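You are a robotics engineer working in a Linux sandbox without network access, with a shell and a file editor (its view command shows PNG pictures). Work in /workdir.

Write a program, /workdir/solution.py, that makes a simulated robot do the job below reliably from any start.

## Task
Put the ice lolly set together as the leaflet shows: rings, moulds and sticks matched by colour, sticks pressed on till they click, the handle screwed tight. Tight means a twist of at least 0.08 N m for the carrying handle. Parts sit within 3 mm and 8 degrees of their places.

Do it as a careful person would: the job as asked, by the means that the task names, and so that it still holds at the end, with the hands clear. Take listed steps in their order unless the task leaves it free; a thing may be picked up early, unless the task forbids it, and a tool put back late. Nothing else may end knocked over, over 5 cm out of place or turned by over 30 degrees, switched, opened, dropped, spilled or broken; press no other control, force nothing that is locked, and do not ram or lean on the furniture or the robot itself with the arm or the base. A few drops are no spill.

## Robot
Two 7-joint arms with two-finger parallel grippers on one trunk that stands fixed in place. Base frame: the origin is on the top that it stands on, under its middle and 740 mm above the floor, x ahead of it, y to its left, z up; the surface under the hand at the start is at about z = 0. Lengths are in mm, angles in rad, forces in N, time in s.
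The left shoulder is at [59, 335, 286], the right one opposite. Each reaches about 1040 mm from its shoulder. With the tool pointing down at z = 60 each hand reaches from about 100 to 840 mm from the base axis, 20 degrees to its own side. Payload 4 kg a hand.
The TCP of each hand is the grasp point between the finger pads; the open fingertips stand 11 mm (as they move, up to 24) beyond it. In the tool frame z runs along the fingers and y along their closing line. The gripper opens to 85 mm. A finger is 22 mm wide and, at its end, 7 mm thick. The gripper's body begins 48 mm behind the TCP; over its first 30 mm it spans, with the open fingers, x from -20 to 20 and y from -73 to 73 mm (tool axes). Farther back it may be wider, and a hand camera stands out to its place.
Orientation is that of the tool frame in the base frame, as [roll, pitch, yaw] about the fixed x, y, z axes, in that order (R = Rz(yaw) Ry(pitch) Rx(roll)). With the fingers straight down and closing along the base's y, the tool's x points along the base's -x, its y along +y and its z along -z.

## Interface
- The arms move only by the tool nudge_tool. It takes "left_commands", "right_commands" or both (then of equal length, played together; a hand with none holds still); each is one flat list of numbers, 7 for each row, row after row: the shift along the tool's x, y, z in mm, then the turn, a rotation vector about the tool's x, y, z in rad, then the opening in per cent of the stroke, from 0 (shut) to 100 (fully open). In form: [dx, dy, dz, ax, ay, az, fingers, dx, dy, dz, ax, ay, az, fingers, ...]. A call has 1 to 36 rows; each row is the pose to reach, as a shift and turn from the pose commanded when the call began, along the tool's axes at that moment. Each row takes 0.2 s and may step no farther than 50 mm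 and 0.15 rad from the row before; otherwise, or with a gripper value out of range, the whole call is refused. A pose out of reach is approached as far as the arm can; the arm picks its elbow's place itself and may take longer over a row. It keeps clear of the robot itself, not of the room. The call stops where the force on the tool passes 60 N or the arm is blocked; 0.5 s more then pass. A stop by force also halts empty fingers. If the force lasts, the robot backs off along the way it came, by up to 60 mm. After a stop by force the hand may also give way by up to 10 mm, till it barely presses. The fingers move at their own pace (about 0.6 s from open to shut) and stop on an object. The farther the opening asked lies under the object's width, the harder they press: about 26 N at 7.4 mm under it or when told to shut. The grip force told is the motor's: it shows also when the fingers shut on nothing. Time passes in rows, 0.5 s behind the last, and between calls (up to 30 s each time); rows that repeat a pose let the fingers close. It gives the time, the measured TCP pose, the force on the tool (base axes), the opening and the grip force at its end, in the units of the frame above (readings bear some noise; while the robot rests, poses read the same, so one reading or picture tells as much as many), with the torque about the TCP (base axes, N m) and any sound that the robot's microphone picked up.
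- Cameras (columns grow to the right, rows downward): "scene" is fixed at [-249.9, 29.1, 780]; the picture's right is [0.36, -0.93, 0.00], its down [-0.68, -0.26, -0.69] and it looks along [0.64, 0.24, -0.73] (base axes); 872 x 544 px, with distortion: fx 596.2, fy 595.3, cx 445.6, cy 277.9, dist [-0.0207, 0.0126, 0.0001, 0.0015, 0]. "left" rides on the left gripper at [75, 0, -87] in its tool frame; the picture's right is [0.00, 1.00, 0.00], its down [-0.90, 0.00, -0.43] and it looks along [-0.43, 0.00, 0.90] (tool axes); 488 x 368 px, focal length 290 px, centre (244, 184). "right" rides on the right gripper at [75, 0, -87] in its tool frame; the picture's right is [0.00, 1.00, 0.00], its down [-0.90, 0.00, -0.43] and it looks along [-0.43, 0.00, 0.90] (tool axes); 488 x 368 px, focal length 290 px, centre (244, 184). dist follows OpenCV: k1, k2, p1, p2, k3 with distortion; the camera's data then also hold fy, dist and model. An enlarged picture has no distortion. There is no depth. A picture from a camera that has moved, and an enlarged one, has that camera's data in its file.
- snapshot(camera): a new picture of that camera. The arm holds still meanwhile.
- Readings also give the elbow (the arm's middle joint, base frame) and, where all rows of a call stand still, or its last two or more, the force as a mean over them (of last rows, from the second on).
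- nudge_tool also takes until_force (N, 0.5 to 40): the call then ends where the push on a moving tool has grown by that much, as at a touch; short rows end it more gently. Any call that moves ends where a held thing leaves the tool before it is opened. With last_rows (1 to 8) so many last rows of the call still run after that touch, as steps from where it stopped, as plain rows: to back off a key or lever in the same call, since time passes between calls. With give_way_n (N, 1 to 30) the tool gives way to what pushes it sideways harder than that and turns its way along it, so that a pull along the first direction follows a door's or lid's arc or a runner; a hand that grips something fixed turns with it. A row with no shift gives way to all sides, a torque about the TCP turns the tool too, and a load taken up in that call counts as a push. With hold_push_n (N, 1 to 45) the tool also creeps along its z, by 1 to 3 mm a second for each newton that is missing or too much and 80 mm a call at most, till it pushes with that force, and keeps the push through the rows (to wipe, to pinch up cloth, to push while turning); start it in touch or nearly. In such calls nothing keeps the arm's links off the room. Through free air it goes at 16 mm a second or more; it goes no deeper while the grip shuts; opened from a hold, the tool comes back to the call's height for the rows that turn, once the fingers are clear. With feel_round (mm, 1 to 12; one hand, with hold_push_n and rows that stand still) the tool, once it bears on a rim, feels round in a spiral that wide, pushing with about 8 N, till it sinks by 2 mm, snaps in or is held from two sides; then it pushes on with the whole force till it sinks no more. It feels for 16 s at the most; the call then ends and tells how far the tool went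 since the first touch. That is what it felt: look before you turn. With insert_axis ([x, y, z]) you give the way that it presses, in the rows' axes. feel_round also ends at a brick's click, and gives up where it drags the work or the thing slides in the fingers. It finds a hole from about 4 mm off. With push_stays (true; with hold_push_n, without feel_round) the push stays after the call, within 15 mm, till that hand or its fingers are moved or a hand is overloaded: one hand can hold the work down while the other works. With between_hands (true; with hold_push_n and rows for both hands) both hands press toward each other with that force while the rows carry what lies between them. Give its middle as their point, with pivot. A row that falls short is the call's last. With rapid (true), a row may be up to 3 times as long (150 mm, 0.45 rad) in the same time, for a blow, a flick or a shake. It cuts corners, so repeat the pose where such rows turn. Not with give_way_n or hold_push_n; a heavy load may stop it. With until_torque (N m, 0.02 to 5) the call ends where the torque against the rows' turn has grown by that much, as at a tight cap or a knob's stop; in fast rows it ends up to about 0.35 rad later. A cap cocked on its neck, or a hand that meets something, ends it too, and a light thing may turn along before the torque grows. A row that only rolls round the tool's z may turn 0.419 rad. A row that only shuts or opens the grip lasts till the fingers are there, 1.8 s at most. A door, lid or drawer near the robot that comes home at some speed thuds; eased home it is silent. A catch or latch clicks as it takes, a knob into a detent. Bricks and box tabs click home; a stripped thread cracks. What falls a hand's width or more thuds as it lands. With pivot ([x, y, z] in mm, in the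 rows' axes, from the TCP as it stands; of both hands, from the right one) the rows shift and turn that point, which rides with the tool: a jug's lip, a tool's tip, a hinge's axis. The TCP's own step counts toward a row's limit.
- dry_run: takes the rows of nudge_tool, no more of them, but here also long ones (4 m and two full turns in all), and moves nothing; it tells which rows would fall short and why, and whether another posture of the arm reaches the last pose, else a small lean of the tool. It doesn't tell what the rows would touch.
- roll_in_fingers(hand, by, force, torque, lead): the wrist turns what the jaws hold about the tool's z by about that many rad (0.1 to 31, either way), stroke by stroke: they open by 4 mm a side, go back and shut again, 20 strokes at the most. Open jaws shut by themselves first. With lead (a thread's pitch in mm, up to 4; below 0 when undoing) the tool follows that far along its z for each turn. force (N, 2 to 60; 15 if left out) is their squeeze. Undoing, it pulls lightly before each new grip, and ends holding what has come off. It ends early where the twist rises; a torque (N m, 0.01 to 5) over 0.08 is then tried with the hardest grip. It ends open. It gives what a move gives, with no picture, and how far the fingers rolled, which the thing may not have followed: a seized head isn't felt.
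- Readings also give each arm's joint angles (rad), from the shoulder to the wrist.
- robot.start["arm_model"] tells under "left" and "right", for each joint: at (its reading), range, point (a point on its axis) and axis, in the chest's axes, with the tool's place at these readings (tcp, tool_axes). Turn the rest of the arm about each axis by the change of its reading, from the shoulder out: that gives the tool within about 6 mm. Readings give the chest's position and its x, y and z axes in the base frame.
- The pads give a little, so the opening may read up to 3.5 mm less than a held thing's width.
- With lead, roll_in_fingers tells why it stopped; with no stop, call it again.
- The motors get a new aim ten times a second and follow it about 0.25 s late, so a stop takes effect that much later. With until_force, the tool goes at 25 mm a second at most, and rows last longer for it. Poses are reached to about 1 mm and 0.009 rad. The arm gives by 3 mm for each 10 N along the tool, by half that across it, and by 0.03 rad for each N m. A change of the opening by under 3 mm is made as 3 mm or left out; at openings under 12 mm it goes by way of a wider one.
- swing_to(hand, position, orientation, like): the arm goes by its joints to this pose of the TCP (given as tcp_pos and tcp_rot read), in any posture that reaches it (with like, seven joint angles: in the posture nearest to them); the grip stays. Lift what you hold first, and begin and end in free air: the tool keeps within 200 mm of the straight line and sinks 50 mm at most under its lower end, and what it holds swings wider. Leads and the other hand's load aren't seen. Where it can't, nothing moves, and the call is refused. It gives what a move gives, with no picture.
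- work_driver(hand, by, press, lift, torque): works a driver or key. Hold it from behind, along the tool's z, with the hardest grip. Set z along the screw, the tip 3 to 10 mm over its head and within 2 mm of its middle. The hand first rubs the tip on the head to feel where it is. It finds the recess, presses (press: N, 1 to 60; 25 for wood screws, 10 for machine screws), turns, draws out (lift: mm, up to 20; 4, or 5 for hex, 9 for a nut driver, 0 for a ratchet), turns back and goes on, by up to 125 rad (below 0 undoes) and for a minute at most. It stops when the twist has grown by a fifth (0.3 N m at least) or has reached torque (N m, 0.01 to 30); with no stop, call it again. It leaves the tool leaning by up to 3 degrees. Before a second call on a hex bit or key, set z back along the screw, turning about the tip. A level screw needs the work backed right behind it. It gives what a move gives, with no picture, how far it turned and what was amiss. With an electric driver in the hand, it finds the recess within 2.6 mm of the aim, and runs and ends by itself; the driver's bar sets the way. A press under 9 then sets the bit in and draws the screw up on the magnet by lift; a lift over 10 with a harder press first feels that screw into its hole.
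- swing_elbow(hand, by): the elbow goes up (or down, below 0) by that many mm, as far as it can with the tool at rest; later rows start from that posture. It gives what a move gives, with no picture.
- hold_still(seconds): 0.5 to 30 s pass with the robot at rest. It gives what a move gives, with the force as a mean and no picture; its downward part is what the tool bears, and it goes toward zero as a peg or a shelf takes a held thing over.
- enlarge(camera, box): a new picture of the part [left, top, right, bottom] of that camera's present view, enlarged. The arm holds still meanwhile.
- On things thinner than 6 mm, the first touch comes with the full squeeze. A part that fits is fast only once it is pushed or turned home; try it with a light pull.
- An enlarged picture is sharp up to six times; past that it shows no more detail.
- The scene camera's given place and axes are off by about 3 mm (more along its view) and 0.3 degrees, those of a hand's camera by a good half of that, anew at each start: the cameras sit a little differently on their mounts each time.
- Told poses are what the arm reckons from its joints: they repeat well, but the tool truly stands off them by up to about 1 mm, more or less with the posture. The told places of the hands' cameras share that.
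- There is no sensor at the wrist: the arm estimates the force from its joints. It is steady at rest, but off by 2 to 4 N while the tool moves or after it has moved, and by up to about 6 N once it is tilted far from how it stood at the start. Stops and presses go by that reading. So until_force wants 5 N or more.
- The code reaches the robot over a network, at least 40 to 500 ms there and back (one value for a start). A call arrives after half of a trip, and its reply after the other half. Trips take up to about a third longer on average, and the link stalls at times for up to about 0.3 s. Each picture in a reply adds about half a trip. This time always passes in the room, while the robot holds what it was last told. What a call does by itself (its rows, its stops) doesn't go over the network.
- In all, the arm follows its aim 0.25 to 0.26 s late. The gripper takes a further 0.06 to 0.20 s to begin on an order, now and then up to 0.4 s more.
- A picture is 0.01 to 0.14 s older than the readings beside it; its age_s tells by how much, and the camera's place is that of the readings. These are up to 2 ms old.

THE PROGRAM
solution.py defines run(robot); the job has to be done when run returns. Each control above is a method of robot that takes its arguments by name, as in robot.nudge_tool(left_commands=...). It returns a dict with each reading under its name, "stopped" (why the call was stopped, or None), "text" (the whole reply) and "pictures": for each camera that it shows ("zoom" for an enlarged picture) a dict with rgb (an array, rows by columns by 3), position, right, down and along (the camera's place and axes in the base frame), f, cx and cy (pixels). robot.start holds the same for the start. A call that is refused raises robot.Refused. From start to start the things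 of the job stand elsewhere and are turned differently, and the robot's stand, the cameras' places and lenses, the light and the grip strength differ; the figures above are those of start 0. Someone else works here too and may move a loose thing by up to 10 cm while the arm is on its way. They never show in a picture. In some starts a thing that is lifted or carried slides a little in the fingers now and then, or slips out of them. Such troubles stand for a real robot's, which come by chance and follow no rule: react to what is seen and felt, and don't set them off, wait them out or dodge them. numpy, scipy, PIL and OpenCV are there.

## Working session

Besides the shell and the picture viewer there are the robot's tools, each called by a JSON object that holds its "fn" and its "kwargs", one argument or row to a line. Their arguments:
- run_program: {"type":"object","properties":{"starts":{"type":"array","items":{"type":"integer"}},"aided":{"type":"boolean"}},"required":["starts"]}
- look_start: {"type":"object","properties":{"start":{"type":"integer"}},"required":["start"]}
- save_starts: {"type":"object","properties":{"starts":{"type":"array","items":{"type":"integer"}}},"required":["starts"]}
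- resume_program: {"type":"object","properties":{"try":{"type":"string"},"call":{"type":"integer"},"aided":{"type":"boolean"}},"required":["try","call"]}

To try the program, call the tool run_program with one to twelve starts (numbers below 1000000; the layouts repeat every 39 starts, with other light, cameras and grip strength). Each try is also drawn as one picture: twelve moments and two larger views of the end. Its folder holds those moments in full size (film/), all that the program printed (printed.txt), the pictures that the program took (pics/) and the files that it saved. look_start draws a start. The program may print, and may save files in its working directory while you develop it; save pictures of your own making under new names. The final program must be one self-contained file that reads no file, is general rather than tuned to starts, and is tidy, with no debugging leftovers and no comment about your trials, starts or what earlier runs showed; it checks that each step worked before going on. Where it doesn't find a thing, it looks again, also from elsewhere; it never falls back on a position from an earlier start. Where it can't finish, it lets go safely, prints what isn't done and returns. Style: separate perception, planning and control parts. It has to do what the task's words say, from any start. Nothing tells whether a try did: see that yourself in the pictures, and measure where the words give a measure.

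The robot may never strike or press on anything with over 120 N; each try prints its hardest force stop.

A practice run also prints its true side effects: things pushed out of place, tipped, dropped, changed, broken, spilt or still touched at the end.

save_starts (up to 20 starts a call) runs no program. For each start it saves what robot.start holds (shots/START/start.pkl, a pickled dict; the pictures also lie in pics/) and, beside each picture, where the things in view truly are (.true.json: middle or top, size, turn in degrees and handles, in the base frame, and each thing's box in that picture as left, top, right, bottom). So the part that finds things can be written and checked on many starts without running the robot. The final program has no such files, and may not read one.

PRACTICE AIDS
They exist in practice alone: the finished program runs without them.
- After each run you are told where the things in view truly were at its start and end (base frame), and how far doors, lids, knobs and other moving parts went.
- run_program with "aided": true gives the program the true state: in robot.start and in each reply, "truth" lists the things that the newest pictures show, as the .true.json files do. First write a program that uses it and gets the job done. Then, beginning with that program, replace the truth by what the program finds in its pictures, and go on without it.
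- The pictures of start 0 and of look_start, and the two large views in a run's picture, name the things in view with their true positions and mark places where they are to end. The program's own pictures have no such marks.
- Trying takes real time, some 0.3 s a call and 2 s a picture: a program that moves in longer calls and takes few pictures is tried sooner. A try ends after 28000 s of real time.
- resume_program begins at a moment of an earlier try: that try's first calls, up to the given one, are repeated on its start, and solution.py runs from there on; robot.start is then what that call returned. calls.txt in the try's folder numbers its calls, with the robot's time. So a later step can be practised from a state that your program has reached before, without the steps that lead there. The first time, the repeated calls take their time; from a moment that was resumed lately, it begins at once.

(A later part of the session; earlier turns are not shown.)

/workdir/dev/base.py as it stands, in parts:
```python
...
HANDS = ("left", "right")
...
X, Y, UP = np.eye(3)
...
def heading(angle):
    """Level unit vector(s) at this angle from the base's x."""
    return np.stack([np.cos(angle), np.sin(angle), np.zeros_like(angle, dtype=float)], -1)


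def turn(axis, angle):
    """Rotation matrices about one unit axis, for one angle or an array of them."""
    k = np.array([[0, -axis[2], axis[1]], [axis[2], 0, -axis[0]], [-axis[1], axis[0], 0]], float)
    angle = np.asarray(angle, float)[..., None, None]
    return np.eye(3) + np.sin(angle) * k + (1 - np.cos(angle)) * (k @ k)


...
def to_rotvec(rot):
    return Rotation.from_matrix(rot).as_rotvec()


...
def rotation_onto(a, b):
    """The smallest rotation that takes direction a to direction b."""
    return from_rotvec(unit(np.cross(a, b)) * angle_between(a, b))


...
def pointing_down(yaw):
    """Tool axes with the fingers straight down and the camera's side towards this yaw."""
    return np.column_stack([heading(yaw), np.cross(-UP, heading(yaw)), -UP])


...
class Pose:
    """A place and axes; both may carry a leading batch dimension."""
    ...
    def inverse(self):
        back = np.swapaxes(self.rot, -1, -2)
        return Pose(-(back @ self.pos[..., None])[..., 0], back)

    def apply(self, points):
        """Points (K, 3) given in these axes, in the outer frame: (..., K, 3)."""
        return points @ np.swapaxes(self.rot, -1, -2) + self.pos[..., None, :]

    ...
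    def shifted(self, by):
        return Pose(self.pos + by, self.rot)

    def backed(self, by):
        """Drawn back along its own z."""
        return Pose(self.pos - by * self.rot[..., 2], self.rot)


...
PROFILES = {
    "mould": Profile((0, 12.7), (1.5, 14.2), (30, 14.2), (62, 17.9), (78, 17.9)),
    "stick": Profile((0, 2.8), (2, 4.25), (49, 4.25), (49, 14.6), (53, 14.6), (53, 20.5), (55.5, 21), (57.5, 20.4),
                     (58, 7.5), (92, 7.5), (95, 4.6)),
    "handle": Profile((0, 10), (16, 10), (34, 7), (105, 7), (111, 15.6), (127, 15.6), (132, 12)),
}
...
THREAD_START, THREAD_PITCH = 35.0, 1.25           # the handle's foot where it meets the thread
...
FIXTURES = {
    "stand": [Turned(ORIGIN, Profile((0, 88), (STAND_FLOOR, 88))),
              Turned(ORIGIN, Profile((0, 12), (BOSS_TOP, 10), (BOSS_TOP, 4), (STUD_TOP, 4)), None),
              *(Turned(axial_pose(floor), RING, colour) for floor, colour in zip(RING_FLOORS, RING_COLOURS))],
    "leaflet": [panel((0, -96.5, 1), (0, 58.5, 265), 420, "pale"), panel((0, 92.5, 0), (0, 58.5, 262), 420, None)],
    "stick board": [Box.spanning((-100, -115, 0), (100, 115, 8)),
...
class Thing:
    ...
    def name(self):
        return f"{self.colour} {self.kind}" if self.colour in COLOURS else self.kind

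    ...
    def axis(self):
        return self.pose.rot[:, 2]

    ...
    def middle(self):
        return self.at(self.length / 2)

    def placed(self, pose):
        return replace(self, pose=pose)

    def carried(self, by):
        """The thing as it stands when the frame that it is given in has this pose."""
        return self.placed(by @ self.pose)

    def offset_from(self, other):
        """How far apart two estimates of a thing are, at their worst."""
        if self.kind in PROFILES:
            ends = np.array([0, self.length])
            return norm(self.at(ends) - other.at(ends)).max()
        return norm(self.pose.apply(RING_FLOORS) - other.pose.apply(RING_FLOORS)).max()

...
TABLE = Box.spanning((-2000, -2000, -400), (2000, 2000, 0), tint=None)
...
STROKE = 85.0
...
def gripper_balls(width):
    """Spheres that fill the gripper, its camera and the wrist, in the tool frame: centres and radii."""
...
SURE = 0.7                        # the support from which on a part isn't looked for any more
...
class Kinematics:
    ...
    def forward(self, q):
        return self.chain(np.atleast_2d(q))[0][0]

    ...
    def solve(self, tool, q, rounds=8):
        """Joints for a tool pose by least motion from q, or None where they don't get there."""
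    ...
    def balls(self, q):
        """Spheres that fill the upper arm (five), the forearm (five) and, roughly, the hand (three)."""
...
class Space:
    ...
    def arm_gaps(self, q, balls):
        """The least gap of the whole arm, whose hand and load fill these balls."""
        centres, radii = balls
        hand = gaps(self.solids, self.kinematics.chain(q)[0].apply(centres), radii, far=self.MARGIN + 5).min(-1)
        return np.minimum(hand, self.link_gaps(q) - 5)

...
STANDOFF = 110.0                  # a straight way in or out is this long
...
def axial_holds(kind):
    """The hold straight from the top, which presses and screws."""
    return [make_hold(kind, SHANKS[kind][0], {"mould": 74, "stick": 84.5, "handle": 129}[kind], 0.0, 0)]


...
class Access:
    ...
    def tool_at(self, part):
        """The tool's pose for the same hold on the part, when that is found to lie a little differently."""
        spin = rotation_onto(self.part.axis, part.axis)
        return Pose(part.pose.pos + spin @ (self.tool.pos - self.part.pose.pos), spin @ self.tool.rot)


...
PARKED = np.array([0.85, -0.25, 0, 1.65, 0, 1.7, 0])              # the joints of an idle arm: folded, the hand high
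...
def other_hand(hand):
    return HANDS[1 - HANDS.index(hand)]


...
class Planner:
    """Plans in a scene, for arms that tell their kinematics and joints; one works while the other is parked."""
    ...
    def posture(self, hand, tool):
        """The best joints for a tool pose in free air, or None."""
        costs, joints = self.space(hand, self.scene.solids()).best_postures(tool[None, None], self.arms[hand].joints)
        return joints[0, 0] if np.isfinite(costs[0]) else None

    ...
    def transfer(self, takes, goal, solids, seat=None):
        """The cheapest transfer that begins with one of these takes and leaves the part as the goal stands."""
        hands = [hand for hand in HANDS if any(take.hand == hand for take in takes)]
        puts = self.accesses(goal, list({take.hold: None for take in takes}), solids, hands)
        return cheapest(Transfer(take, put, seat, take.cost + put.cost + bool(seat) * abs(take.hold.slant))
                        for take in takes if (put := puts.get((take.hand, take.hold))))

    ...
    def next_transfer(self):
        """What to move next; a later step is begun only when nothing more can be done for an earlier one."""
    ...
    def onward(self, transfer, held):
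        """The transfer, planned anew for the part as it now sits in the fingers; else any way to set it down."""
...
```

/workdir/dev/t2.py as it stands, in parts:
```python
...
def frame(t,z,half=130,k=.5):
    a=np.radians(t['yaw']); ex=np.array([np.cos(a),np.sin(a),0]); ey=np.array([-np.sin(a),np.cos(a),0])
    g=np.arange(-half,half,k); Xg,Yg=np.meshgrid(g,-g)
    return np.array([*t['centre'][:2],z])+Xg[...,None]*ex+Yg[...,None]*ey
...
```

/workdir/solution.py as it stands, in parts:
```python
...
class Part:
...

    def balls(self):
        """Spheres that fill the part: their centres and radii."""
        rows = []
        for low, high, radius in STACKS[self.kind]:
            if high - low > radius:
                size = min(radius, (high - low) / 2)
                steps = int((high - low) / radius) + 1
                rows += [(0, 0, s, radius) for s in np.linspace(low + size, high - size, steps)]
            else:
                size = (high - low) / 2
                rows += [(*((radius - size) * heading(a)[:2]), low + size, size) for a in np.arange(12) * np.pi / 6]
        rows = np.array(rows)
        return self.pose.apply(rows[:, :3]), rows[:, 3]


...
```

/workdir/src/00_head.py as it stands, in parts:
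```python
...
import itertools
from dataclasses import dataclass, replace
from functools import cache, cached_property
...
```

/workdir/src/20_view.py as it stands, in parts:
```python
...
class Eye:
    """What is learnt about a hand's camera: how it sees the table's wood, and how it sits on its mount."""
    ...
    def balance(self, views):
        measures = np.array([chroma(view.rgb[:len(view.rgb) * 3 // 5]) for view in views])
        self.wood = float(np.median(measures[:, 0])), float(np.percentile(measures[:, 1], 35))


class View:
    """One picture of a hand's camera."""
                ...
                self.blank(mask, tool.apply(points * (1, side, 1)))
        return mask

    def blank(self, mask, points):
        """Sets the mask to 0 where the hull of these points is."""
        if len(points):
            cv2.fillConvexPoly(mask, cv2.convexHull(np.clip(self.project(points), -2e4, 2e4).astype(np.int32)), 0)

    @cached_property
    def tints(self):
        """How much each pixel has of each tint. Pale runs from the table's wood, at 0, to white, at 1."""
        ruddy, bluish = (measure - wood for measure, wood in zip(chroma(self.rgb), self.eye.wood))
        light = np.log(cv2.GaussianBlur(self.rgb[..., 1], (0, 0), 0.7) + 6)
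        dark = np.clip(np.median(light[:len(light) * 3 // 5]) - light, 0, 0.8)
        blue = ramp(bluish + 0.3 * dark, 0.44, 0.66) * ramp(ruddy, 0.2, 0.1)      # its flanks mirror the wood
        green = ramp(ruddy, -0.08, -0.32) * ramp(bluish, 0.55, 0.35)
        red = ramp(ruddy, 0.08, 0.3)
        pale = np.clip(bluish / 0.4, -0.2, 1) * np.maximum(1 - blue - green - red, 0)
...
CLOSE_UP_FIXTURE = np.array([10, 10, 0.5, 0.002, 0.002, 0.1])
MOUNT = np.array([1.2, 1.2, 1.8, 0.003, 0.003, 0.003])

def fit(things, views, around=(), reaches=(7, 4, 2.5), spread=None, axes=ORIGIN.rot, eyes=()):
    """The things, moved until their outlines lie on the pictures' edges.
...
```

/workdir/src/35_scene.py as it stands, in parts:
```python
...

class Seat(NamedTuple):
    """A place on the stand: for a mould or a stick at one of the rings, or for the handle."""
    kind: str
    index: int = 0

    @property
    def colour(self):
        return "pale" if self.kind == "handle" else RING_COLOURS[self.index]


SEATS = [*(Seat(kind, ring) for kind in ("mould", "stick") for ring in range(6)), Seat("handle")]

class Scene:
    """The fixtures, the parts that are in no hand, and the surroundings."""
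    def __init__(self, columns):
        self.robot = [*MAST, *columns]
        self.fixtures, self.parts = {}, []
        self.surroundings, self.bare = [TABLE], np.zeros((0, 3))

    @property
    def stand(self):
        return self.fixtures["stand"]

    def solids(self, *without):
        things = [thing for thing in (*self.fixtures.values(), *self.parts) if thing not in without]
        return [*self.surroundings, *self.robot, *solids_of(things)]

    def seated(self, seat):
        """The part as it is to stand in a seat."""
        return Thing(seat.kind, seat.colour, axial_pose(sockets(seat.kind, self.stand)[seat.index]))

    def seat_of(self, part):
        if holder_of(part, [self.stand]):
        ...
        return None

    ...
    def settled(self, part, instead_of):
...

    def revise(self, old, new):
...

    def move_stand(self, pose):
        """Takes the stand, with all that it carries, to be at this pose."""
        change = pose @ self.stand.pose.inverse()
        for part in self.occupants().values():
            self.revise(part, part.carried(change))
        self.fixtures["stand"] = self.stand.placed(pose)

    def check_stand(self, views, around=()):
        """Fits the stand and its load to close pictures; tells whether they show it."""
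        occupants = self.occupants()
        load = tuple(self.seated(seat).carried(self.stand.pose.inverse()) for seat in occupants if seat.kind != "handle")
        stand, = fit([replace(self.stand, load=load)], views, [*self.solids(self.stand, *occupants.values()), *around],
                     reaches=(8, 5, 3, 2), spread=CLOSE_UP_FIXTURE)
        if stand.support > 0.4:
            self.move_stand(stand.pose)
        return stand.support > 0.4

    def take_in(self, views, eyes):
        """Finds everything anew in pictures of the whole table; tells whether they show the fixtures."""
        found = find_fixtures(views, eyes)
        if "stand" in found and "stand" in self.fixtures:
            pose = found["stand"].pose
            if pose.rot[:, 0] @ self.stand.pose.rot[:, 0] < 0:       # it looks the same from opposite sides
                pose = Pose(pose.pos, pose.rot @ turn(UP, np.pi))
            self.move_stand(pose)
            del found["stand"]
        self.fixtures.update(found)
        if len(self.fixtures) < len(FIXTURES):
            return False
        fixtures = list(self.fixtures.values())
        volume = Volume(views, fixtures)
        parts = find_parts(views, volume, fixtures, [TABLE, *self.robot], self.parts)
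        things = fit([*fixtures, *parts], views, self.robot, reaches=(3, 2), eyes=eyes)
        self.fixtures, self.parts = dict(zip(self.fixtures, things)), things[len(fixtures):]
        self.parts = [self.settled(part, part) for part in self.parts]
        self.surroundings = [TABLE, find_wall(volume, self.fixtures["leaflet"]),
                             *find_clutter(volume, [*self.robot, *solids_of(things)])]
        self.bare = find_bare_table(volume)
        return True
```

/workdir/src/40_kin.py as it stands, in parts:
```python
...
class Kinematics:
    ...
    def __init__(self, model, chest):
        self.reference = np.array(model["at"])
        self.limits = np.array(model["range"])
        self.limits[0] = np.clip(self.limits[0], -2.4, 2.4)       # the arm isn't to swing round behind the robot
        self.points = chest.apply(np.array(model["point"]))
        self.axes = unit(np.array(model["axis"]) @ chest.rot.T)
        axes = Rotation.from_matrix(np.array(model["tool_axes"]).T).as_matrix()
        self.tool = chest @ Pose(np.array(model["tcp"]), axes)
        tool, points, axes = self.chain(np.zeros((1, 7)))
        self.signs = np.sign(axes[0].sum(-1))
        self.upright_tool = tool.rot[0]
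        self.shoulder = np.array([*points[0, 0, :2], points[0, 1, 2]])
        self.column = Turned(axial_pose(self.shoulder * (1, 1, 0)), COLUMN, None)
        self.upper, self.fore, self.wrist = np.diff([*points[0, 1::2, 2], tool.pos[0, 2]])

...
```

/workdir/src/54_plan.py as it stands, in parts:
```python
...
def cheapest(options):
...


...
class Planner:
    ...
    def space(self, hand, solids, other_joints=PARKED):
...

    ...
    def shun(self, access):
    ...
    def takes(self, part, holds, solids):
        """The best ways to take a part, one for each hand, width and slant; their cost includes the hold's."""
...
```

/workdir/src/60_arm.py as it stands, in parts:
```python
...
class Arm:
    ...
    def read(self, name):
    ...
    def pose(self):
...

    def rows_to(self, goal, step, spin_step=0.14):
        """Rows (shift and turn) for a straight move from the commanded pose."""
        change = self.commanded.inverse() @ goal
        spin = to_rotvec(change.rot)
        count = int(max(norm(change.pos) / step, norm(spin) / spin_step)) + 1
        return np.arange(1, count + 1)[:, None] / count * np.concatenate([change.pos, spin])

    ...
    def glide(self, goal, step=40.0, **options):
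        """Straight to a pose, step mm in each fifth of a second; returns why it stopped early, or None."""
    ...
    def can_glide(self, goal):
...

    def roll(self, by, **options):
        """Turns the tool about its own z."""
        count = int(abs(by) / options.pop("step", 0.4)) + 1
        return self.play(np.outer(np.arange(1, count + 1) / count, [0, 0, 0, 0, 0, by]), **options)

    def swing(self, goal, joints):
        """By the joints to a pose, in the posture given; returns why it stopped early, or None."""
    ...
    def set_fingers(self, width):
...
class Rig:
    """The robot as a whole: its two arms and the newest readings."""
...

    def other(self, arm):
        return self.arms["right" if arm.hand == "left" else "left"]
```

```bash
cd /workdir && python3 - <<'E'
p='src/35_scene.py'; s=open(p).read()
s=s.replace('''        self.surroundings, self.bare = [TABLE], np.zeros((0, 3))
''','''        self.surroundings = [replace(TABLE, pose=TABLE.pose.shifted(TALLEST * UP))]       # till it has been seen
        self.bare = np.zeros((0, 3))
''')
s=s.replace('''    def check_stand(self, views, around=()):''','''    def check_part(self, part, views, around=()):
        """Fits a part to close pictures and returns it as they have it, or None if they don't show it."""
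        spread = CLOSE_UP_STANDING if part.axis[2] > 0.99 else CLOSE_UP_LYING
        found, = fit([part], views, [*self.solids(part), *around], reaches=(9, 6, 4, 2), spread=spread)
        if found.support < SEEN:
            return None
        found = self.settled(found, part)
        self.revise(part, found)
        return found

    def check_stand(self, views, around=()):''')
s=s.replace("stand.support > 0.4","stand.support > SEEN")
s=s.replace('''class Seat(NamedTuple):''','''SEEN = 0.45                       # the support from which on a close picture is taken to show a thing
TALLEST = 280.0                   # nothing on the table reaches higher


class Seat(NamedTuple):''')
s+='''

def check_held(held, view, tool):
    """Fits the part in the fingers to a picture taken at this tool pose; returns it in the tool frame, or None."""
    best = None
    for slide, pivot in itertools.product((0, 9, -9, 18, -18), (0, 0.25, -0.25, 0.5, -0.5)):
        guess = held.placed(held.pose.shifted(slide * held.axis)).carried(tool @ Pose(np.zeros(3), turn(Y, pivot)))
        found, = fit([guess], [view], reaches=(8, 5, 3, 1.5), spread=IN_THE_FINGERS, axes=tool.rot)
        if best is None or found.support > best.support + 0.05:
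            best = found
        if best.support > SURE:
            break
    return best.carried(tool.inverse()) if best.support > SEEN else None
'''
open(p,'w').write(s)
p='src/20_view.py'; s=open(p).read()
s=s.replace('''MOUNT = np.array''','''CLOSE_UP_STANDING = np.array([6, 6, 0.7, 0.015, 0.015, 0.015])
CLOSE_UP_LYING = np.array([6, 6, 1.2, 0.04, 0.04, 0.1])
IN_THE_FINGERS = np.array([3, 0.8, 2, 0.015, 0.06, 0.02])         # in the tool's axes
MOUNT = np.array''')
open(p,'w').write(s)

p='src/60_arm.py'; s=open(p).read()
s=s.replace('''    def rows_to(''','''    def balls(self):
        """The spheres that fill the hand and what it holds, in the tool frame."""
        centres, radii = gripper_balls(round(min(self.width, STROKE)))
        skin = self.held.skin() if self.held else np.zeros((0, 3))
        return np.vstack([centres, skin]), np.concatenate([radii, np.full(len(skin), 2.0)])

    def aim_for(self, goal):
        """The pose to command, in free air, for the tool to come to a goal as truly as it stands off now."""
        return goal @ self.pose.inverse() @ self.commanded

    def rows_to(''')
s=s.replace('''

    def other(self, arm):
        return self.arms["right" if arm.hand == "left" else "left"]''','')
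open(p,'w').write(s)
E
cat > src/70_skills.py <<'E'


# ======================================================================================
# Control: the skills
# ======================================================================================

class Trouble(Exception):
    """A step didn't go as planned."""


class Surprise(Trouble):
    """The things aren't where they were thought to be."""


# Where the hands look at the table from: x, y and the direction of the look in degrees.
LOOKOUTS = {
    "left": [(300, 480, -30), (380, 620, -70), (570, 560, -130), (420, 440, -140), (340, 270, -175), (590, 330, 160),
             (520, 330, 80), (330, 330, 60)],
    "right": [(270, 130, -10), (240, -60, 10), (260, -150, -60), (380, -90, -130), (340, 60, -180), (390, -60, 110),
              (230, 60, 110)],
}
LOOKOUT_HEIGHT = 380.0
GUARD = 12.0                      # a push that ends a move which isn't meant to touch anything
# How high above its seat a part meets the opening, how far it goes in from there by itself, and with what push.
ENTRIES = {"mould": (26.0, 26.0, 9.0), "stick": (4.0, 4.0, 18.0), "handle": (14.0, 9.0, 7.0)}
# The places, round the first one, at which an opening is felt for.
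PROBES = np.vstack([radius * heading(np.arange(count) * 2 * np.pi / count)
                    for radius, count in ((0, 1), (1.2, 6), (2.4, 10), (3.6, 14))])
SCREW_PUSH, SCREW_TORQUE, TIGHT = 12.0, 0.2, 0.13


def upright_at(arm, foot):
    """The tool's pose at which the part in the fingers stands upright with its foot at a place."""
    tool = arm.pose
    rot = rotation_onto(tool.rot @ arm.held.axis, UP) @ tool.rot
    return Pose(foot - rot @ arm.held.pose.pos, rot)


class Skills:
    """What the robot can do to the scene; each skill checks its outcome and keeps the scene up to date."""

    def __init__(self, rig, scene, planner):
        self.rig, self.scene, self.planner = rig, scene, planner
        self.eyes = {hand: Eye() for hand in HANDS}
        self.fastened = set()     # the seats whose stick has clicked, or whose handle is tight

    # ---------------------------------------------------------------- moving and looking

    def travel(self, arm, tool, joints):
        """Takes a hand through free air to a pose, in about the posture given."""
        joints = joints if (exact := arm.kinematics.solve(tool, joints)) is None else exact
        for _ in range(4):
            route = self.planner.route(arm.hand, joints, arm.balls())
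            if route is None:
                raise Trouble("no clear way for the arm")
            stops = [q for a, b in zip(route, route[1:]) for q in np.linspace(a, b, int(np.abs(b - a)[:6].max() / 0.9) + 2)[1:]]
            for q in stops:
                stopped = arm.swing(tool if q is stops[-1] else arm.kinematics.forward(q), q)
                self.check_grip(arm)
                if stopped and not stopped.startswith("refused"):
                    raise Surprise(f"the arm was stopped: {stopped}")
                if stopped or np.abs(arm.joints - q).max() > 0.25:
                    self.planner.avoid(arm.hand, q)
                    break
            else:
                return
        raise Trouble("the arm can't take the way planned")

    def park(self, arm):
        if np.abs(arm.joints - PARKED).max() > 0.2:
            self.travel(arm, arm.kinematics.forward(PARKED), PARKED)

    def begin_with(self, hand):
        self.park(self.rig.arms[other_hand(hand)])
        return self.rig.arms[hand]

    def move(self, arm, goal, step=20.0, **options):
        """A straight move that is meant to touch nothing."""
        stopped = arm.glide(goal, step, **options)
        self.check_grip(arm)
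        if stopped:
            raise Surprise(f"the hand was stopped: {stopped}")

    def look(self, arm):
        picture = self.rig.robot.snapshot(camera=arm.hand)["pictures"][arm.hand]
        return View(picture, self.eyes[arm.hand], arm.pose, arm.width)

    def look_past_load(self, arm):
        """A picture of the scene, after the place of any part in the fingers has been checked in it."""
        view = self.look(arm)
        if arm.held:
            arm.held = check_held(arm.held, view, arm.pose) or arm.held
            view.hidden = arm.held.carried(arm.pose).solids
        return view

    def survey(self, rng=None):
        """Looks the whole table over; with rng, from other places than the usual ones."""
        views = []
        for hand, lookouts in LOOKOUTS.items():
            arm, mine = self.begin_with(hand), []
            for x, y, direction in lookouts + (rng.uniform(-1, 1, (len(lookouts), 3)) * (35, 35, 25) if rng else 0):
                height = LOOKOUT_HEIGHT + (50 if arm.held else 0)
                tool = Pose(np.array([x, y, height]), pointing_down(np.radians(direction + 180)))
                if (joints := self.planner.posture(hand, tool)) is not None:
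                    self.travel(arm, tool, joints)
                    mine.append(self.look(arm))
                    if arm.held:
                        mine[-1].blank(mine[-1].open, arm.pose.apply(arm.held.skin()))
            if self.eyes[hand].wood is None:
                self.eyes[hand].balance(mine)
            views += mine
        return self.scene.take_in(views, list(self.eyes.values()))

    # ---------------------------------------------------------------- taking and letting go

    def check_grip(self, arm):
        if arm.held and arm.width < 4:
            name, arm.held = arm.held.name, None
            raise Surprise(f"the {name} slipped out of the fingers")

    def close_in(self, access):
        """Brings the open fingers round a part, looking at it on the way; returns the arm and the part as seen."""
        arm, part, views = self.begin_with(access.hand), access.part, []
        arm.set_fingers(access.opening)
        self.travel(arm, access.tool.backed(STANDOFF), access.backed)
        for distance in (45, 0):
            views.append(self.look(arm))
            part = self.scene.check_part(part, views)
            if part is None:
                raise Surprise(f"the {access.part.name} isn't where it was")
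            if part.offset_from(access.part) > 9:
                raise Trouble(f"the {part.name} lies differently")
            goal = arm.aim_for(access.tool_at(part).backed(distance))
            if not arm.can_glide(goal):
                raise Trouble(f"the hand can't get to the {part.name}")
            self.move(arm, goal, until_force=GUARD)
        return arm, part

    def take(self, access):
        arm, part = self.close_in(access)
        arm.set_fingers(0)
        if abs(arm.width - access.hold.width) > 4:
            self.let_go(arm, access.opening)
            raise Surprise(f"the fingers didn't close well on the {part.name}")
        self.scene.parts.remove(part)
        arm.held = part.carried(arm.pose.inverse())
        self.move(arm, arm.commanded.shifted(STANDOFF * access.way), 10)
        self.look_past_load(arm)

    def let_go(self, arm, opening):
        """Opens the fingers and draws the hand back; returns the part that it held, if any."""
        part, arm.held = arm.held and arm.held.carried(arm.pose), None
        if part:
            self.scene.parts.append(part)
        arm.set_fingers(opening)
        self.move(arm, arm.commanded.backed(STANDOFF), 15)
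        return part

    def put(self, transfer):
        """Puts the part in the fingers where a transfer has it end."""
        access = transfer.put
        arm = self.begin_with(access.hand)
        self.travel(arm, access.tool.shifted(STANDOFF * access.way), access.lifted)
        if transfer.seat:
            self.insert(arm, transfer.seat)
        else:
            self.set_down(arm, access.part)
        part = self.let_go(arm, access.opening)
        part = self.scene.check_part(part, [self.look(arm)])
        if part is None or self.scene.seat_of(part) != transfer.seat:
            raise Surprise(f"the {access.part.name} isn't where it was put")

    def set_down(self, arm, rest):
        for height in (25, 6):
            self.look_past_load(arm)
            part = arm.held.carried(arm.pose)
            spin = rotation_onto(part.axis, rest.axis)
            tool = Pose(rest.pose.pos + spin @ (arm.pose.pos - part.pose.pos), spin @ arm.pose.rot)
            self.move(arm, arm.aim_for(tool.shifted(height * UP)), until_force=GUARD)
        arm.glide(arm.commanded.shifted(-9 * UP), 0.8, until_force=5)
        self.check_grip(arm)

    # ---------------------------------------------------------------- seating

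    def line_up(self, arm, seat):
        """Brings the part in the fingers to just above its opening, looking on the way; returns where its foot goes."""
        entry, views = ENTRIES[seat.kind][0], []
        for height in (max(entry + 30, 60), entry + 8, entry + 4):
            views.append(self.look_past_load(arm))
            before = self.scene.stand
            if not self.scene.check_stand(views[-2:]):
                raise Surprise("the stand isn't where it was")
            if self.scene.stand.offset_from(before) > 12:
                raise Trouble("the stand has moved")
            foot = self.scene.seated(seat).pose.pos
            self.move(arm, arm.aim_for(upright_at(arm, foot + height * UP)), until_force=GUARD)
        return foot

    def insert(self, arm, seat):
        """Lowers the part in the fingers into its seat; where it bears on the rim, it tries close by."""
        entry, depth, push = ENTRIES[seat.kind]
        foot = self.line_up(arm, seat)
        above = arm.aim_for(upright_at(arm, foot + (entry + 3) * UP))
        for probe in PROBES:
            self.move(arm, above.shifted(probe), 3)
            self.rig.sounds.clear()
            arm.glide(above.shifted(probe - (depth + 6 + 0.35 * push) * UP), 1.5, until_force=push)
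            self.check_grip(arm)
            sunk_by = entry - ((arm.pose @ arm.held.pose).pos - foot)[2]
            if self.rig.sounds and seat.kind == "stick":
                self.fastened.add(seat)
                return
            if sunk_by > depth - (1.5 if seat.kind == "stick" else 4):
                return
            self.move(arm, above.shifted(probe), 3)
        self.move(arm, above.shifted(60 * UP))
        raise Trouble(f"the {arm.held.name} doesn't go into its place")

    def press(self, access, seat):
        """Takes a stick that stands in its mould from the top, and presses it home."""
        arm, _ = self.close_in(access)
        arm.set_fingers(0)
        start = arm.commanded
        arm.glide(start.shifted(-18 * UP), 1.5, until_force=32)
        self.move(arm, start.shifted(-2 * UP), 3)
        self.let_go(arm, access.opening)
        self.fastened.add(seat)

    def screw(self, access, seat):
        """Turns the handle down stroke by stroke, bearing on it so that the stand stays put, till it is tight."""
        arm, _ = self.close_in(access)
        back, forth = self.planner.free_roll(arm.hand, arm.balls(), access.part)
        arm.roll(back)
        for _ in range(int(40 / (forth - back)) + 2):
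            arm.set_fingers(0)
            if abs(arm.width - access.hold.width) > 4:
                break
            start, slack = arm.commanded, arm.twist
            stopped = arm.roll(forth - back, step=0.2, hold_push_n=SCREW_PUSH, until_torque=SCREW_TORQUE)
            if stopped and arm.twist - slack > TIGHT:
                self.fastened.add(seat)
                break
            arm.set_fingers(access.opening)
            rolled = to_rotvec(start.rot.T @ arm.commanded.rot)[2] % (2 * np.pi)
            arm.roll(-rolled, sink=(start.pos - arm.commanded.pos) - THREAD_PITCH * rolled / (2 * np.pi) * UP)
        self.let_go(arm, access.opening)
        if seat not in self.fastened:
            raise Surprise("the handle didn't get tight")
E
cat > src/80_job.py <<'E'


# ======================================================================================
# The job
# ======================================================================================

class Job:
    """Works out the next step from the state of the scene, does it, and looks again after any trouble."""

    MOST_STEPS, MOST_SURVEYS = 70, 12

    def __init__(self, robot):
        self.rig = Rig(robot)
        self.scene = Scene([arm.kinematics.column for arm in self.rig.arms.values()])
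        self.planner = Planner(self.scene, self.rig.arms)
        self.skills = Skills(self.rig, self.scene, self.planner)
        self.transfer = None      # the one under way
        self.surveys, self.doubtful = 0, True

    def missing(self):
        """What remains to be done, in words."""
        if len(self.scene.fixtures) < len(FIXTURES):
            return [f"the {kind} wasn't found" for kind in FIXTURES if kind not in self.scene.fixtures]
        occupants = self.scene.occupants()
        return [f"a {self.scene.seated(seat).name} is " + ("not fastened" if seat in occupants else "not in its place")
                for seat in SEATS if seat not in occupants or (seat.kind != "mould" and seat not in self.skills.fastened)]

    def survey(self):
        self.surveys += 1
        self.doubtful = not self.skills.survey(np.random.default_rng(self.surveys) if self.surveys > 1 else None)

    def step(self):
        """Does one step; tells whether there was any to do."""
        holding = [arm for arm in self.rig.arms.values() if arm.held]
        if holding:
            self.transfer = self.planner.onward(self.transfer, holding[0].held)
            if self.transfer is None:
                raise Trouble("no place for the part in the fingers")
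            with self.planner.trying(self.transfer.put):
                self.skills.put(self.transfer)
            return True
        for seat, part in self.scene.occupants().items():
            if seat.kind != "mould" and seat not in self.skills.fastened and (access := self.planner.from_the_top(part)):
                with self.planner.trying(access):
                    (self.skills.press if seat.kind == "stick" else self.skills.screw)(access, seat)
                return True
        self.transfer = self.planner.next_transfer()
        if self.transfer:
            with self.planner.trying(self.transfer.take):
                self.skills.take(self.transfer.take)
        return self.transfer is not None

    def work(self):
        for arm in self.rig.arms.values():
            arm.glide(arm.pose.shifted((LOOKOUT_HEIGHT + 10 - arm.pose.pos[2]) * UP))
        for _ in range(self.MOST_STEPS):
            try:
                if self.doubtful:
                    if self.surveys == self.MOST_SURVEYS:
                        return
                    self.survey()
                elif not self.step():
                    if not self.missing():
                        return
                    self.doubtful = True
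            except Trouble as trouble:
                print(f"Trouble: {trouble}")
                self.doubtful |= isinstance(trouble, Surprise)


def run(robot):
    job = Job(robot)
    job.work()
    print("Not done: " + "; ".join(job.missing()) if job.missing() else "The set is put together.")
E
cat v/a.txt v/b.txt | sort -n | cut -c1-230 | tail -21
```

```text
0 13 n17 81s/7s swing187 sL-105>(240,460):2.9+1.0 sL-120>(260,480):3.2+0.8 sR60>(300,-160):3.0+0.2 hL90>(260,480):2.3+1.1
1 13 n15 58s/3s swing132 sL-120>(280,620):1.0+0.8 sL120>(280,620):2.4+0.1 sL75:3.5+1.6
2 13 n17 91s/3s swing173 sL-120>(280,620):1.3+0.7 sL0:2.7+1.2 sL105>(280,620):0.1+0.1 sL75:3.4+1.7 sL150>(280,620):1.7+0.5 sL75:3.6+1.5 hL105>(280,620):1.3+0.2
3 13 n15 37s/4s swing134 sL120>(440,520):0.9+1.1 hR-105>(540,-320):0.3+0.2
4 13 n14 9s/2s swing118 sL75>(360,620):8.7+0.2 hR-60:3.5+1.1
5 13 n14 17s/2s swing102 sL-120>(220,620):0.8+0.8
6 13 n15 54s/8s swing147 sR-105>(140,-160):4.0+0.5 sL-60:1.0+1.6 hR60>(140,-160):8.2+0.3
7 13 n14 32s/14s swing135 NOROUTE right [[0.85, -0.25, 0.0, 1.65, 0.0, 1.7, 0.0], [1.39, 0.69, -0.54, 1.59, -2.33, -1.08, -0.23]] [30. 26.] [60. 31.] [[203.0, -165.0, 438.0], [93.0, 192.0, 148.0]] sR75:1.9+3.2 sL120>(280,520):1.6+
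8 13 n16 68s/3s swing183 sL-60:4.1+1.0 sL105>(240,500):1.4+0.9 sL-75:4.7+1.6 sL-105>(240,540):1.2+0.6 sR-60>(360,-140):3.9+1.5
9 13 n18 74s/24s swing181 mL90>(320,580):0.2+0.1 mL120>(320,580):2.7+0.5 sL75>(320,580):2.3+0.5 NOROUTE left [[1.31, 0.87, -0.46, 1.64, -2.23, -1.66, 0.77], [-0.91, 0.38, 0.0, 2.04, -0.32, 0.77, 1.93]] [23. 30.] [28. 60.] [[254.0,
10 13 n16 65s/2s swing135 sL75>(300,620):4.1+0.2 sL-120>(300,620):1.1+0.8 hL-90>(300,620):1.0+0.1
11 13 n14 8s/2s swing129 sL105>(340,620):2.4+0.5
12 13 n18 139s/3s swing188 sL105>(360,620):1.1+0.5 sR-105>(420,-60):1.2+0.4 sL60>(360,620):2.6+1.1 sL135>(360,620):0.3+0.4 sL75:3.6+2.4 hL90>(360,620):0.7+0.3
13 13 n16 69s/14s swing220 sL105>(400,620):2.0+0.5 sR105>(380,-60):3.0+0.5 sR90>(380,-60):4.7+2.0 hR60:2.8+1.2
14 13 n14 8s/1s swing105 sL75:3.8+2.9 hL75>(360,620):2.0+0.2
15 13 n16 69s/3s swing152 sL-120>(300,620):0.6+0.1 sL-75:3.6+1.5 sR-75>(280,-80):5.5+0.3 sL-75:0.4+1.8 hL-105>(300,620):1.9+0.2
16 13 n16 99s/5s swing210 mL-45:2.3+0.7 sL75:3.8+1.7 sR60>(480,260):2.2+2.4 sL-120>(360,620):0.3+0.1 sL-75:3.5+1.5 hL-90>(360,620):0.9+0.3
17 13 n17 59s/3s swing175 sL105>(320,580):1.2+0.6 sL75>(320,580):0.9+0.4 sL-105>(320,580):5.8+0.8 hR105>(460,240):2.5+0.3
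19 13 n15 76s/2s swing132 sL90>(340,580):0.9+1.8 sL-120>(340,580):0.3+0.2 sL-75:3.6+1.5 hR60:3.9+1.1
```

```bash
cd /workdir && python3 - <<'E'
p='src/20_view.py'; s=open(p).read()
s=s.replace('''    @cached_property
    def tints(self):''','''    def hide(self, part):
        """Leaves out the pixels of a part that was in the fingers."""
        circle = heading(np.arange(12) * np.pi / 6)
        rings = [(radius + 1.5) * circle + height * UP for height, radius in PROFILES[part.kind].corners]
        for pair in zip(rings, rings[1:]):
            self.blank(self.open, part.pose.apply(np.vstack(pair)))

    @cached_property
    def tints(self):''')
open(p,'w').write(s)

p='src/60_arm.py'; s=open(p).read()
s=s.replace('''    def balls(self):''','''    @property
    def twist(self):
        """The torque against a turn about the tool's z."""
        return -float(self.read("moment") @ self.pose.rot[:, 2])

    def balls(self):''')
s=s.replace('''    def roll(self, by, **options):
        """Turns the tool about its own z."""
        count = int(abs(by) / options.pop("step", 0.4)) + 1
''','''    def roll(self, by, step=0.4, **options):
        """Turns the tool about its own z."""
        count = int(abs(by) / step) + 1
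''')
open(p,'w').write(s)

p='src/54_plan.py'; s=open(p).read()
s+='''
    def from_the_top(self, part):
        """The best access for pressing or screwing a seated part."""
        return cheapest(self.takes(part, axial_holds(part.kind), self.scene.solids(part)))

    def free_roll(self, hand, balls, part):
        """How far a hand round a part may roll back and forth from where it is."""
        arm, rolls = self.arms[hand], np.arange(-45, 46) * 0.1
        q = np.tile(arm.joints, (len(rolls), 1))
        q[:, 6] += rolls * arm.kinematics.roll_sign
        blocked = self.space(hand, self.scene.solids(part)).arm_gaps(q, balls) < 3
        back, forth = (side * np.abs(rolls[blocked & (side * rolls > 0)]).min(initial=9) for side in (-1, 1))
        free = rolls[(back < rolls) & (rolls < forth) & (np.abs(q[:, 6]) < 1.55)]
        return (free[0], free[-1]) if len(free) > 5 else (-0.3, 0.3)
'''
open(p,'w').write(s)
p='src/40_kin.py'; s=open(p).read()
s=s.replace('''        self.upright_tool =''','''        self.roll_sign = np.sign(axes[0, 6] @ tool.rot[0, :, 2])
        self.upright_tool =''')
open(p,'w').write(s)

p='src/70_skills.py'; s=open(p).read()
s=s.replace('''        for _ in range(4):
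            route =''','''        for stride in (0.9, 0.5, 0.3, 0.2):
            route =''')
s=s.replace('''            stops = [q for a, b in zip(route, route[1:]) for q in np.linspace(a, b, int(np.abs(b - a)[:6].max() / 0.9) + 2)[1:]]
''','''            stops = [q for a, b in zip(route, route[1:])
                     for q in np.linspace(a, b, int(np.abs(b - a)[:6].max() / stride) + 2)[1:]]
''')
s=s.replace('''                    self.planner.avoid(arm.hand, q)
''','')
s=s.replace("view.hidden = arm.held.carried(arm.pose).solids","view.hide(arm.held.carried(arm.pose))")
s=s.replace('''                    mine.append(self.look(arm))
                    if arm.held:
                        mine[-1].blank(mine[-1].open, arm.pose.apply(arm.held.skin()))
''','''                    mine.append(self.look_past_load(arm))
''')
s=s.replace('''            start, slack = arm.commanded, arm.twist
''','''            start, slack = arm.pose, arm.twist
''')
s=s.replace('''            rolled = to_rotvec(start.rot.T @ arm.commanded.rot)[2] % (2 * np.pi)
            arm.roll(-rolled, sink=(start.pos - arm.commanded.pos) - THREAD_PITCH * rolled / (2 * np.pi) * UP)
''','''            rolled = to_rotvec(start.rot.T @ arm.pose.rot)[2]
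            lower = start.shifted(-THREAD_PITCH * rolled / (2 * np.pi) * UP)
            arm.roll(-rolled)
            self.move(arm, arm.aim_for(lower))
''')
open(p,'w').write(s)

p='src/80_job.py'; s=open(p).read()
s=s.replace("self.planner.trying(","self.trying(")
s=s.replace('''    def step(self):''','''    @contextmanager
    def trying(self, access):
        """If what is done by this access goes wrong, another is preferred from then on."""
        try:
            yield
        except Trouble:
            self.planner.shun(access)
            raise

    def step(self):''')
open(p,'w').write(s)
p='src/00_head.py'; s=open(p).read()
s=s.replace("from dataclasses import","from contextlib import contextmanager\nfrom dataclasses import")
open(p,'w').write(s)
E
cat > dev/debug.py <<'E'

# ---- development hooks
import pickle, time, traceback, resource
cv2.setNumThreads(1)
np.set_printoptions(suppress=True, linewidth=250)
_N={'stand':'lolly stand','leaflet':'lolly leaflet','stick board':'stick board','mould board':'mould board','mould':'lolly mould','stick':'lolly stick','handle':'carrying handle'}
class Recorder:
    def __init__(s, robot):
        s.r=robot; s.start=robot.start; s.Refused=robot.Refused; s.f=open('calls.pkl','wb'); s.truth=[]; s.t=0; s.n=0
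        pickle.dump({k:v for k,v in robot.start.items() if k!='pictures'},s.f)
    def __getattr__(s, name):
        def call(**kw):
            s.n+=1
            try: r=getattr(s.r,name)(**kw)
            except s.Refused as e:
                pickle.dump((name,kw,str(e)),s.f); print(f'   #{s.n} REFUSED',name,str(e)[:300]); raise
            c=dict(r); c['pictures']={k:{**v,'rgb':cv2.imencode('.png',v['rgb'])[1]} for k,v in (r.get('pictures') or {}).items()}
            pickle.dump((name,kw,c),s.f); s.f.flush()
            if r.get('pictures') and r.get('truth') is not None: s.truth=r['truth']
            s.t=r.get('t',s.t)
            if name=='dry_run':
                if 'fall short' in r['text']: print('   dry',r['text'][:300])
            elif name!='snapshot':
                h=kw.get('hand') or ('left' if 'left_commands' in kw else 'right')
                extra=[l[:160] for l in r['text'].split('\n') if not l.startswith(('left','right','chest','t:','truth'))]
                o={k:v for k,v in kw.items() if k not in('hand','position','orientation','like','left_commands','right_commands')}
                print(f"   #{s.n} {s.t:.0f}s {name[:5]} {h[0]}",r[h+'_tcp_pos'],'F',r[h+'_contact_force'],'Mz',r[h+'_moment'][2],'w',r[h+'_grip_width'],*([o] if o else []),*extra)
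            return r
        return call
def _err(thing):
    c=[np.array(t['centre']) for t in _R.truth if t['name']==_N[thing.kind]]
    m=thing.middle if thing.kind in PROFILES else thing.pose.pos+22*UP
    return min((m-x for x in c),key=norm).round(1) if c else None
def _hook(owner,name,after):
    f=owner[name] if isinstance(owner,dict) else getattr(owner,name)
    def g(*a,**k):
        t=time.process_time(); r=f(*a,**k); after(r,time.process_time()-t,*a); return r
    if isinstance(owner,dict): owner[name]=g
    else: setattr(owner,name,g)
def _tr(t): return t and f"{t.take.part.name} {t.take.part.middle.round()} tilt{np.degrees(np.arccos(t.take.part.axis[2])):.0f} {t.take.hand} slant{np.degrees(t.take.hold.slant):.0f} w{t.take.hold.width} open{t.take.opening:.0f} -> {tuple(t.seat) if t.seat else t.put.part.middle.round()} cost {t.take.cost:.1f}+{t.put.cost:.1f}"
_hook(Planner,'next_transfer',lambda r,dt,*a: print(f'PLAN {_R.t:.0f}s ({dt:.0f}s)',_tr(r),flush=True))
_hook(Planner,'onward',lambda r,dt,*a: print(f' onward ({dt:.0f}s)',_tr(r)))
_hook(Scene,'take_in',lambda r,dt,s,*a: print(f'SURVEY {_R.t:.0f}s ({dt:.0f}s)',r,len(s.parts),'seated',len(s.occupants()) if r else 0,[f'{p.name} {p.support:.2f}' for p in s.parts if p.support<0.75],f'{resource.getrusage(0).ru_maxrss//1024}MB'))
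_hook(Scene,'check_part',lambda r,dt,s,p,*a: print('  part',p.name,*(('sup',round(r.support,2),'moved',(r.middle-p.middle).round(1),'err',_err(r)) if r else ('NOT SEEN',_err(p)))))
_hook(Scene,'check_stand',lambda r,dt,s,*a: print('  stand',r,s.stand.pose.pos.round(1),round(np.degrees(np.arctan2(s.stand.pose.rot[1,0],s.stand.pose.rot[0,0])),1),'sup',round(s.stand.support,2),'err',_err(s.stand)))
_hook(globals(),'check_held',lambda r,dt,h,v,tool: print('  held',*(('sup',round(r.support,2),'foot',r.pose.pos.round(1),'moved',(r.pose.pos-h.pose.pos).round(1),'axis',r.axis.round(3),'err',_err(r.carried(tool))) if r else ('NOT SEEN',))))
_run=run
def run(robot):
    global _R
    _R=Recorder(robot)
    try: _run(_R)
    except Exception: traceback.print_exc(file=__import__('sys').stdout)
    print(f'END {_R.t:.0f}s cpu {time.process_time():.0f}s')
E
sed -i 's/self.fixtures\["stand"\] = self.stand.placed(pose)/self.fixtures["stand"] = self.stand.placed(pose)/' src/35_scene.py
python3 - <<'E'
p='/workdir/src/35_scene.py'; s=open(p).read()
s=s.replace('''    def move_stand(self, pose):
        """Takes the stand, with all that it carries, to be at this pose."""
        change = pose @ self.stand.pose.inverse()
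        for part in self.occupants().values():
            self.revise(part, part.carried(change))
        self.fixtures["stand"] = self.stand.placed(pose)
''','''    def move_stand(self, stand):
        """Takes the stand, with all that it carries, to be as newly found."""
        change = stand.pose @ self.stand.pose.inverse()
        for part in self.occupants().values():
            self.revise(part, part.carried(change))
        self.fixtures["stand"] = replace(stand, load=())
''')
s=s.replace("self.move_stand(stand.pose)","self.move_stand(stand)")
s=s.replace('''            pose = found["stand"].pose
            if pose.rot[:, 0] @ self.stand.pose.rot[:, 0] < 0:       # it looks the same from opposite sides
                pose = Pose(pose.pos, pose.rot @ turn(UP, np.pi))
            self.move_stand(pose)
            del found["stand"]
''','''            stand = found.pop("stand")
            if stand.pose.rot[:, 0] @ self.stand.pose.rot[:, 0] < 0:       # it looks the same from opposite sides
                stand = stand.placed(Pose(stand.pose.pos, stand.pose.rot @ turn(UP, np.pi)))
            self.move_stand(stand)
''')
open(p,'w').write(s)
E
export OMP_NUM_THREADS=1 OPENBLAS_NUM_THREADS=1; pkill -f t14.py; python3 dev/build.py dev/debug.py && python3 -c "import solution"; cat v/a.txt v/b.txt | sort -n | cut -c1-230 | tail -8
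```

```text
18 13 n16 40s/5s swing182 sR-120>(520,-340):0.9+0.7 sL105>(440,520):1.1+0.6 sR-120>(500,-340):1.8+0.7
19 13 n15 76s/2s swing132 sL90>(340,580):0.9+1.8 sL-120>(340,580):0.3+0.2 sL-75:3.6+1.5 hR60:3.9+1.1
20 13 n14 30s/2s swing127 sL105>(360,620):1.1+0.1 sL75:3.4+1.7 hR-60:6.6+1.2
21 13 n17 150s/2s swing170 sL-90>(400,600):0.1+0.3 sL75:3.6+2.4 sL-120>(400,600):0.3+0.1 sL-75:3.5+1.5 sL-150>(400,600):0.5+0.5 sL-75:3.5+1.5 hL60>(400,600):0.8+0.6
22 12 n13 11s/1s swing109 sL-75:3.1+1.5 hL-105>(440,300):0.6+0.5 LEFT green stick[205. 326.  23.] t111 e50.0
23 13 n16 43s/3s swing161 sL-135>(360,620):1.8+0.4 sL-120>(360,620):0.7+0.7 hL-105>(360,620):1.2+0.2
24 13 n14 15s/2s swing117 sL-75:2.8+1.7 hL90>(360,620):0.9+0.1
26 13 n15 12s/2s swing120 sL-75:3.4+1.9 sL75>(360,620):2.8+0.4 hL90>(360,620):2.0+0.2
```

{"fn": "run_program", "kwargs": {
  "starts": [5,11],
  "aided": true
}}

```text
start 5: the program ran to its end; ended at 9 s after 3 calls; force stops 0; side effects: none; picture: runs/015_start5/film.png
truly, at the start (base frame, mm): lolly stand middle [265.0, 287.0, 22.0], turned -129.0 degrees; lolly mould middle [424.0, 395.0, 47.0], turned -135.0 degrees; lolly mould middle [345.0, 503.0, 39.0], turned 7.0 degrees; lolly mould middle [473.0, 346.0, 47.0], turned -135.0 degrees; lolly mould middle [309.0, 434.0, 39.0], turned 39.0 degrees; lolly mould middle [524.0, 397.0, 47.0], turned -135.0 degrees; lolly mould middle [475.0, 446.0, 47.0], turned -135.0 degrees; lolly stick middle [81.0, 152.0, 59.0], turned -135.0 degrees; lolly stick middle [180.0, 53.0, 59.0], turned -135.0 degrees; lolly stick middle [180.0, 152.0, 59.0], turned -135.0 degrees; lolly stick middle [320.0, 138.0, 23.0], turned 134.0 degrees; lolly stick middle [101.0, 220.0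, 58.0], turned 50.0 degrees; lolly stick middle [131.0, 103.0, 59.0], turned -135.0 degrees; carrying handle middle [84.0, 56.0, 74.0], turned -135.0 degrees; lolly leaflet middle [500.0, 65.0, 133.0], turned -135.0 degrees; mould board middle [449.0, 421.0, 12.0], turned -135.0 degrees
truly, at the end (base frame, mm): lolly stand middle [265.0, 287.0, 22.0], turned -129.0 degrees; lolly mould middle [424.0, 395.0, 47.0], turned -135.0 degrees; lolly mould middle [345.0, 503.0, 39.0], turned 7.0 degrees; lolly mould middle [473.0, 346.0, 47.0], turned -135.0 degrees; lolly mould middle [309.0, 434.0, 39.0], turned 39.0 degrees; lolly mould middle [524.0, 397.0, 47.0], turned -135.0 degrees; lolly mould middle [475.0, 446.0, 47.0], turned -135.0 degrees; lolly stick middle [81.0, 152.0, 59.0], turned -135.0 degrees; lolly stick middle [180.0, 53.0, 59.0], turned -135.0 degrees; lolly stick middle [180.0, 152.0, 59.0], turned -135.0 degrees; lolly stick middle [320.0, 138.0, 23.0], turned 134.0 degrees; lolly stick middle [101.0, 220.0, 58.0], turned 50.0 degrees; lolly stick middle [131.0, 103.0, 59.0], turned -135.0 degrees; carrying handle middle [84.0, 56.0, 74.0], turned -135.0 degrees; mould board middle [449.0, 421.0, 12.0], turned -135.0 degrees
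   #1 1s nudge l [353.0, 548.0, 390.4] F [1.8, 1.0, 0.2] Mz -0.15 w 85.2
   #2 2s nudge r [375.7, 27.1, 390.0] F [0.6, -0.7, 0.0] Mz 0.02 w 85.2
   #3 9s swing r [203.2, -164.9, 437.8] F [1.1, -0.2, 0.3] Mz 0.1 w 85.2
Traceback (most recent call last):
  File "solution.py", line 2067, in run
    try: _run(_R)
         ~~~~^^^^
  File "solution.py", line 2014, in run
    job.work()
    ~~~~~~~~^^
  File "solution.py", line 2002, in work
    self.survey()
    ~~~~~~~~~~~^^
  File "solution.py", line 1962, in survey
    self.doubtful = not self.skills.survey(np.random.default_rng(self.surveys) if self.surveys > 1 else None)
                        ~~~~~~~~~~~~~~~~~~^^^^^^^^^^^^^^^^^^^^^^^^^^^^^^^^^^^^^^^^^^^^^^^^^^^^^^^^^^^^^^^^^^^
  File "solution.py", line 1785, in survey
    for x, y, direction in lookouts + (rng.uniform(-1, 1, (len(lookouts), 3)) * (35, 35, 25) if rng else 0):
                           ~~~~~~~~~^~~~~~~~~~~~~~~~~~~~~~~~~~~~~~~~~~~~~~~~~~~~~~~~~~~~~~~~~~~~~~~~~~~~~~~
TypeError: can only concatenate list (not "int") to list
END 9s cpu 1s

start 11: the program ran to its end; ended at 10 s after 3 calls; force stops 0; side effects: none; picture: runs/015_start11/film.png
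truly, at the start (base frame, mm): lolly stand middle [322.0, 288.0, 22.0], turned -129.0 degrees; lolly mould middle [494.0, 395.0, 47.0], turned -135.0 degrees; lolly mould middle [496.0, 496.0, 47.0], turned -135.0 degrees; lolly mould middle [544.0, 346.0, 47.0], turned -135.0 degrees; lolly mould middle [385.0, 471.0, 39.0], turned -172.0 degrees; lolly mould middle [595.0, 397.0, 47.0], turned -135.0 degrees; lolly mould middle [545.0, 446.0, 47.0], turned -135.0 degrees; lolly stick middle [110.0, 132.0, 31.0], turned -95.0 degrees; lolly stick middle [251.0, 53.0, 59.0], turned -135.0 degrees; lolly stick middle [251.0, 152.0, 59.0], turned -135.0 degrees; lolly stick middle [301.0, 102.0, 59.0], turned -135.0 degrees; lolly stick middle [171.0, 187.0, 55.0], turned 124.0 degrees; lolly stick middle [202.0, 102.0, 59.0], turned -135.0 degrees; carrying handle middle [132.0, -9.0, 18.0], turned -162.0 degrees; mould board middle [520.0, 421.0, 12.0], turned -135.0 degrees; lolly leaflet middle [587.0, 136.0, 133.0], turned -138.0 degrees
truly, at the end (base frame, mm): lolly stand middle [322.0, 288.0, 22.0], turned -129.0 degrees; lolly mould middle [494.0, 395.0, 47.0], turned -135.0 degrees; lolly mould middle [496.0, 496.0, 47.0], turned -135.0 degrees; lolly mould middle [544.0, 346.0, 47.0], turned -135.0 degrees; lolly mould middle [385.0, 471.0, 39.0], turned -172.0 degrees; lolly mould middle [595.0, 397.0, 47.0], turned -135.0 degrees; lolly mould middle [545.0, 446.0, 47.0], turned -135.0 degrees; lolly stick middle [110.0, 132.0, 31.0], turned -95.0 degrees; lolly stick middle [251.0, 53.0, 59.0], turned -135.0 degrees; lolly stick middle [251.0, 152.0, 59.0], turned -135.0 degrees; lolly stick middle [301.0, 102.0, 59.0], turned -135.0 degrees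; lolly stick middle [171.0, 187.0, 55.0], turned 124.0 degrees; lolly stick middle [202.0, 102.0, 59.0], turned -135.0 degrees; carrying handle middle [132.0, -9.0, 18.0], turned -162.0 degrees; mould board middle [520.0, 421.0, 12.0], turned -135.0 degrees
   #1 1s nudge l [418.1, 458.6, 389.6] F [-1.1, -0.2, 0.4] Mz 0.08 w 85.1
   #2 2s nudge r [368.2, 74.0, 389.8] F [1.9, 0.8, 1.1] Mz 0.0 w 85.1
   #3 10s swing r [203.8, -165.1, 438.1] F [0.2, 0.3, 1.1] Mz 0.01 w 85.1
Traceback (most recent call last):
  File "solution.py", line 2067, in run
    try: _run(_R)
         ~~~~^^^^
  File "solution.py", line 2014, in run
    job.work()
    ~~~~~~~~^^
  File "solution.py", line 2002, in work
    self.survey()
    ~~~~~~~~~~~^^
  File "solution.py", line 1962, in survey
    self.doubtful = not self.skills.survey(np.random.default_rng(self.surveys) if self.surveys > 1 else None)
                        ~~~~~~~~~~~~~~~~~~^^^^^^^^^^^^^^^^^^^^^^^^^^^^^^^^^^^^^^^^^^^^^^^^^^^^^^^^^^^^^^^^^^^
  File "solution.py", line 1785, in survey
    for x, y, direction in lookouts + (rng.uniform(-1, 1, (len(lookouts), 3)) * (35, 35, 25) if rng else 0):
                           ~~~~~~~~~^~~~~~~~~~~~~~~~~~~~~~~~~~~~~~~~~~~~~~~~~~~~~~~~~~~~~~~~~~~~~~~~~~~~~~~
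TypeError: can only concatenate list (not "int") to list
END 10s cpu 1s
```

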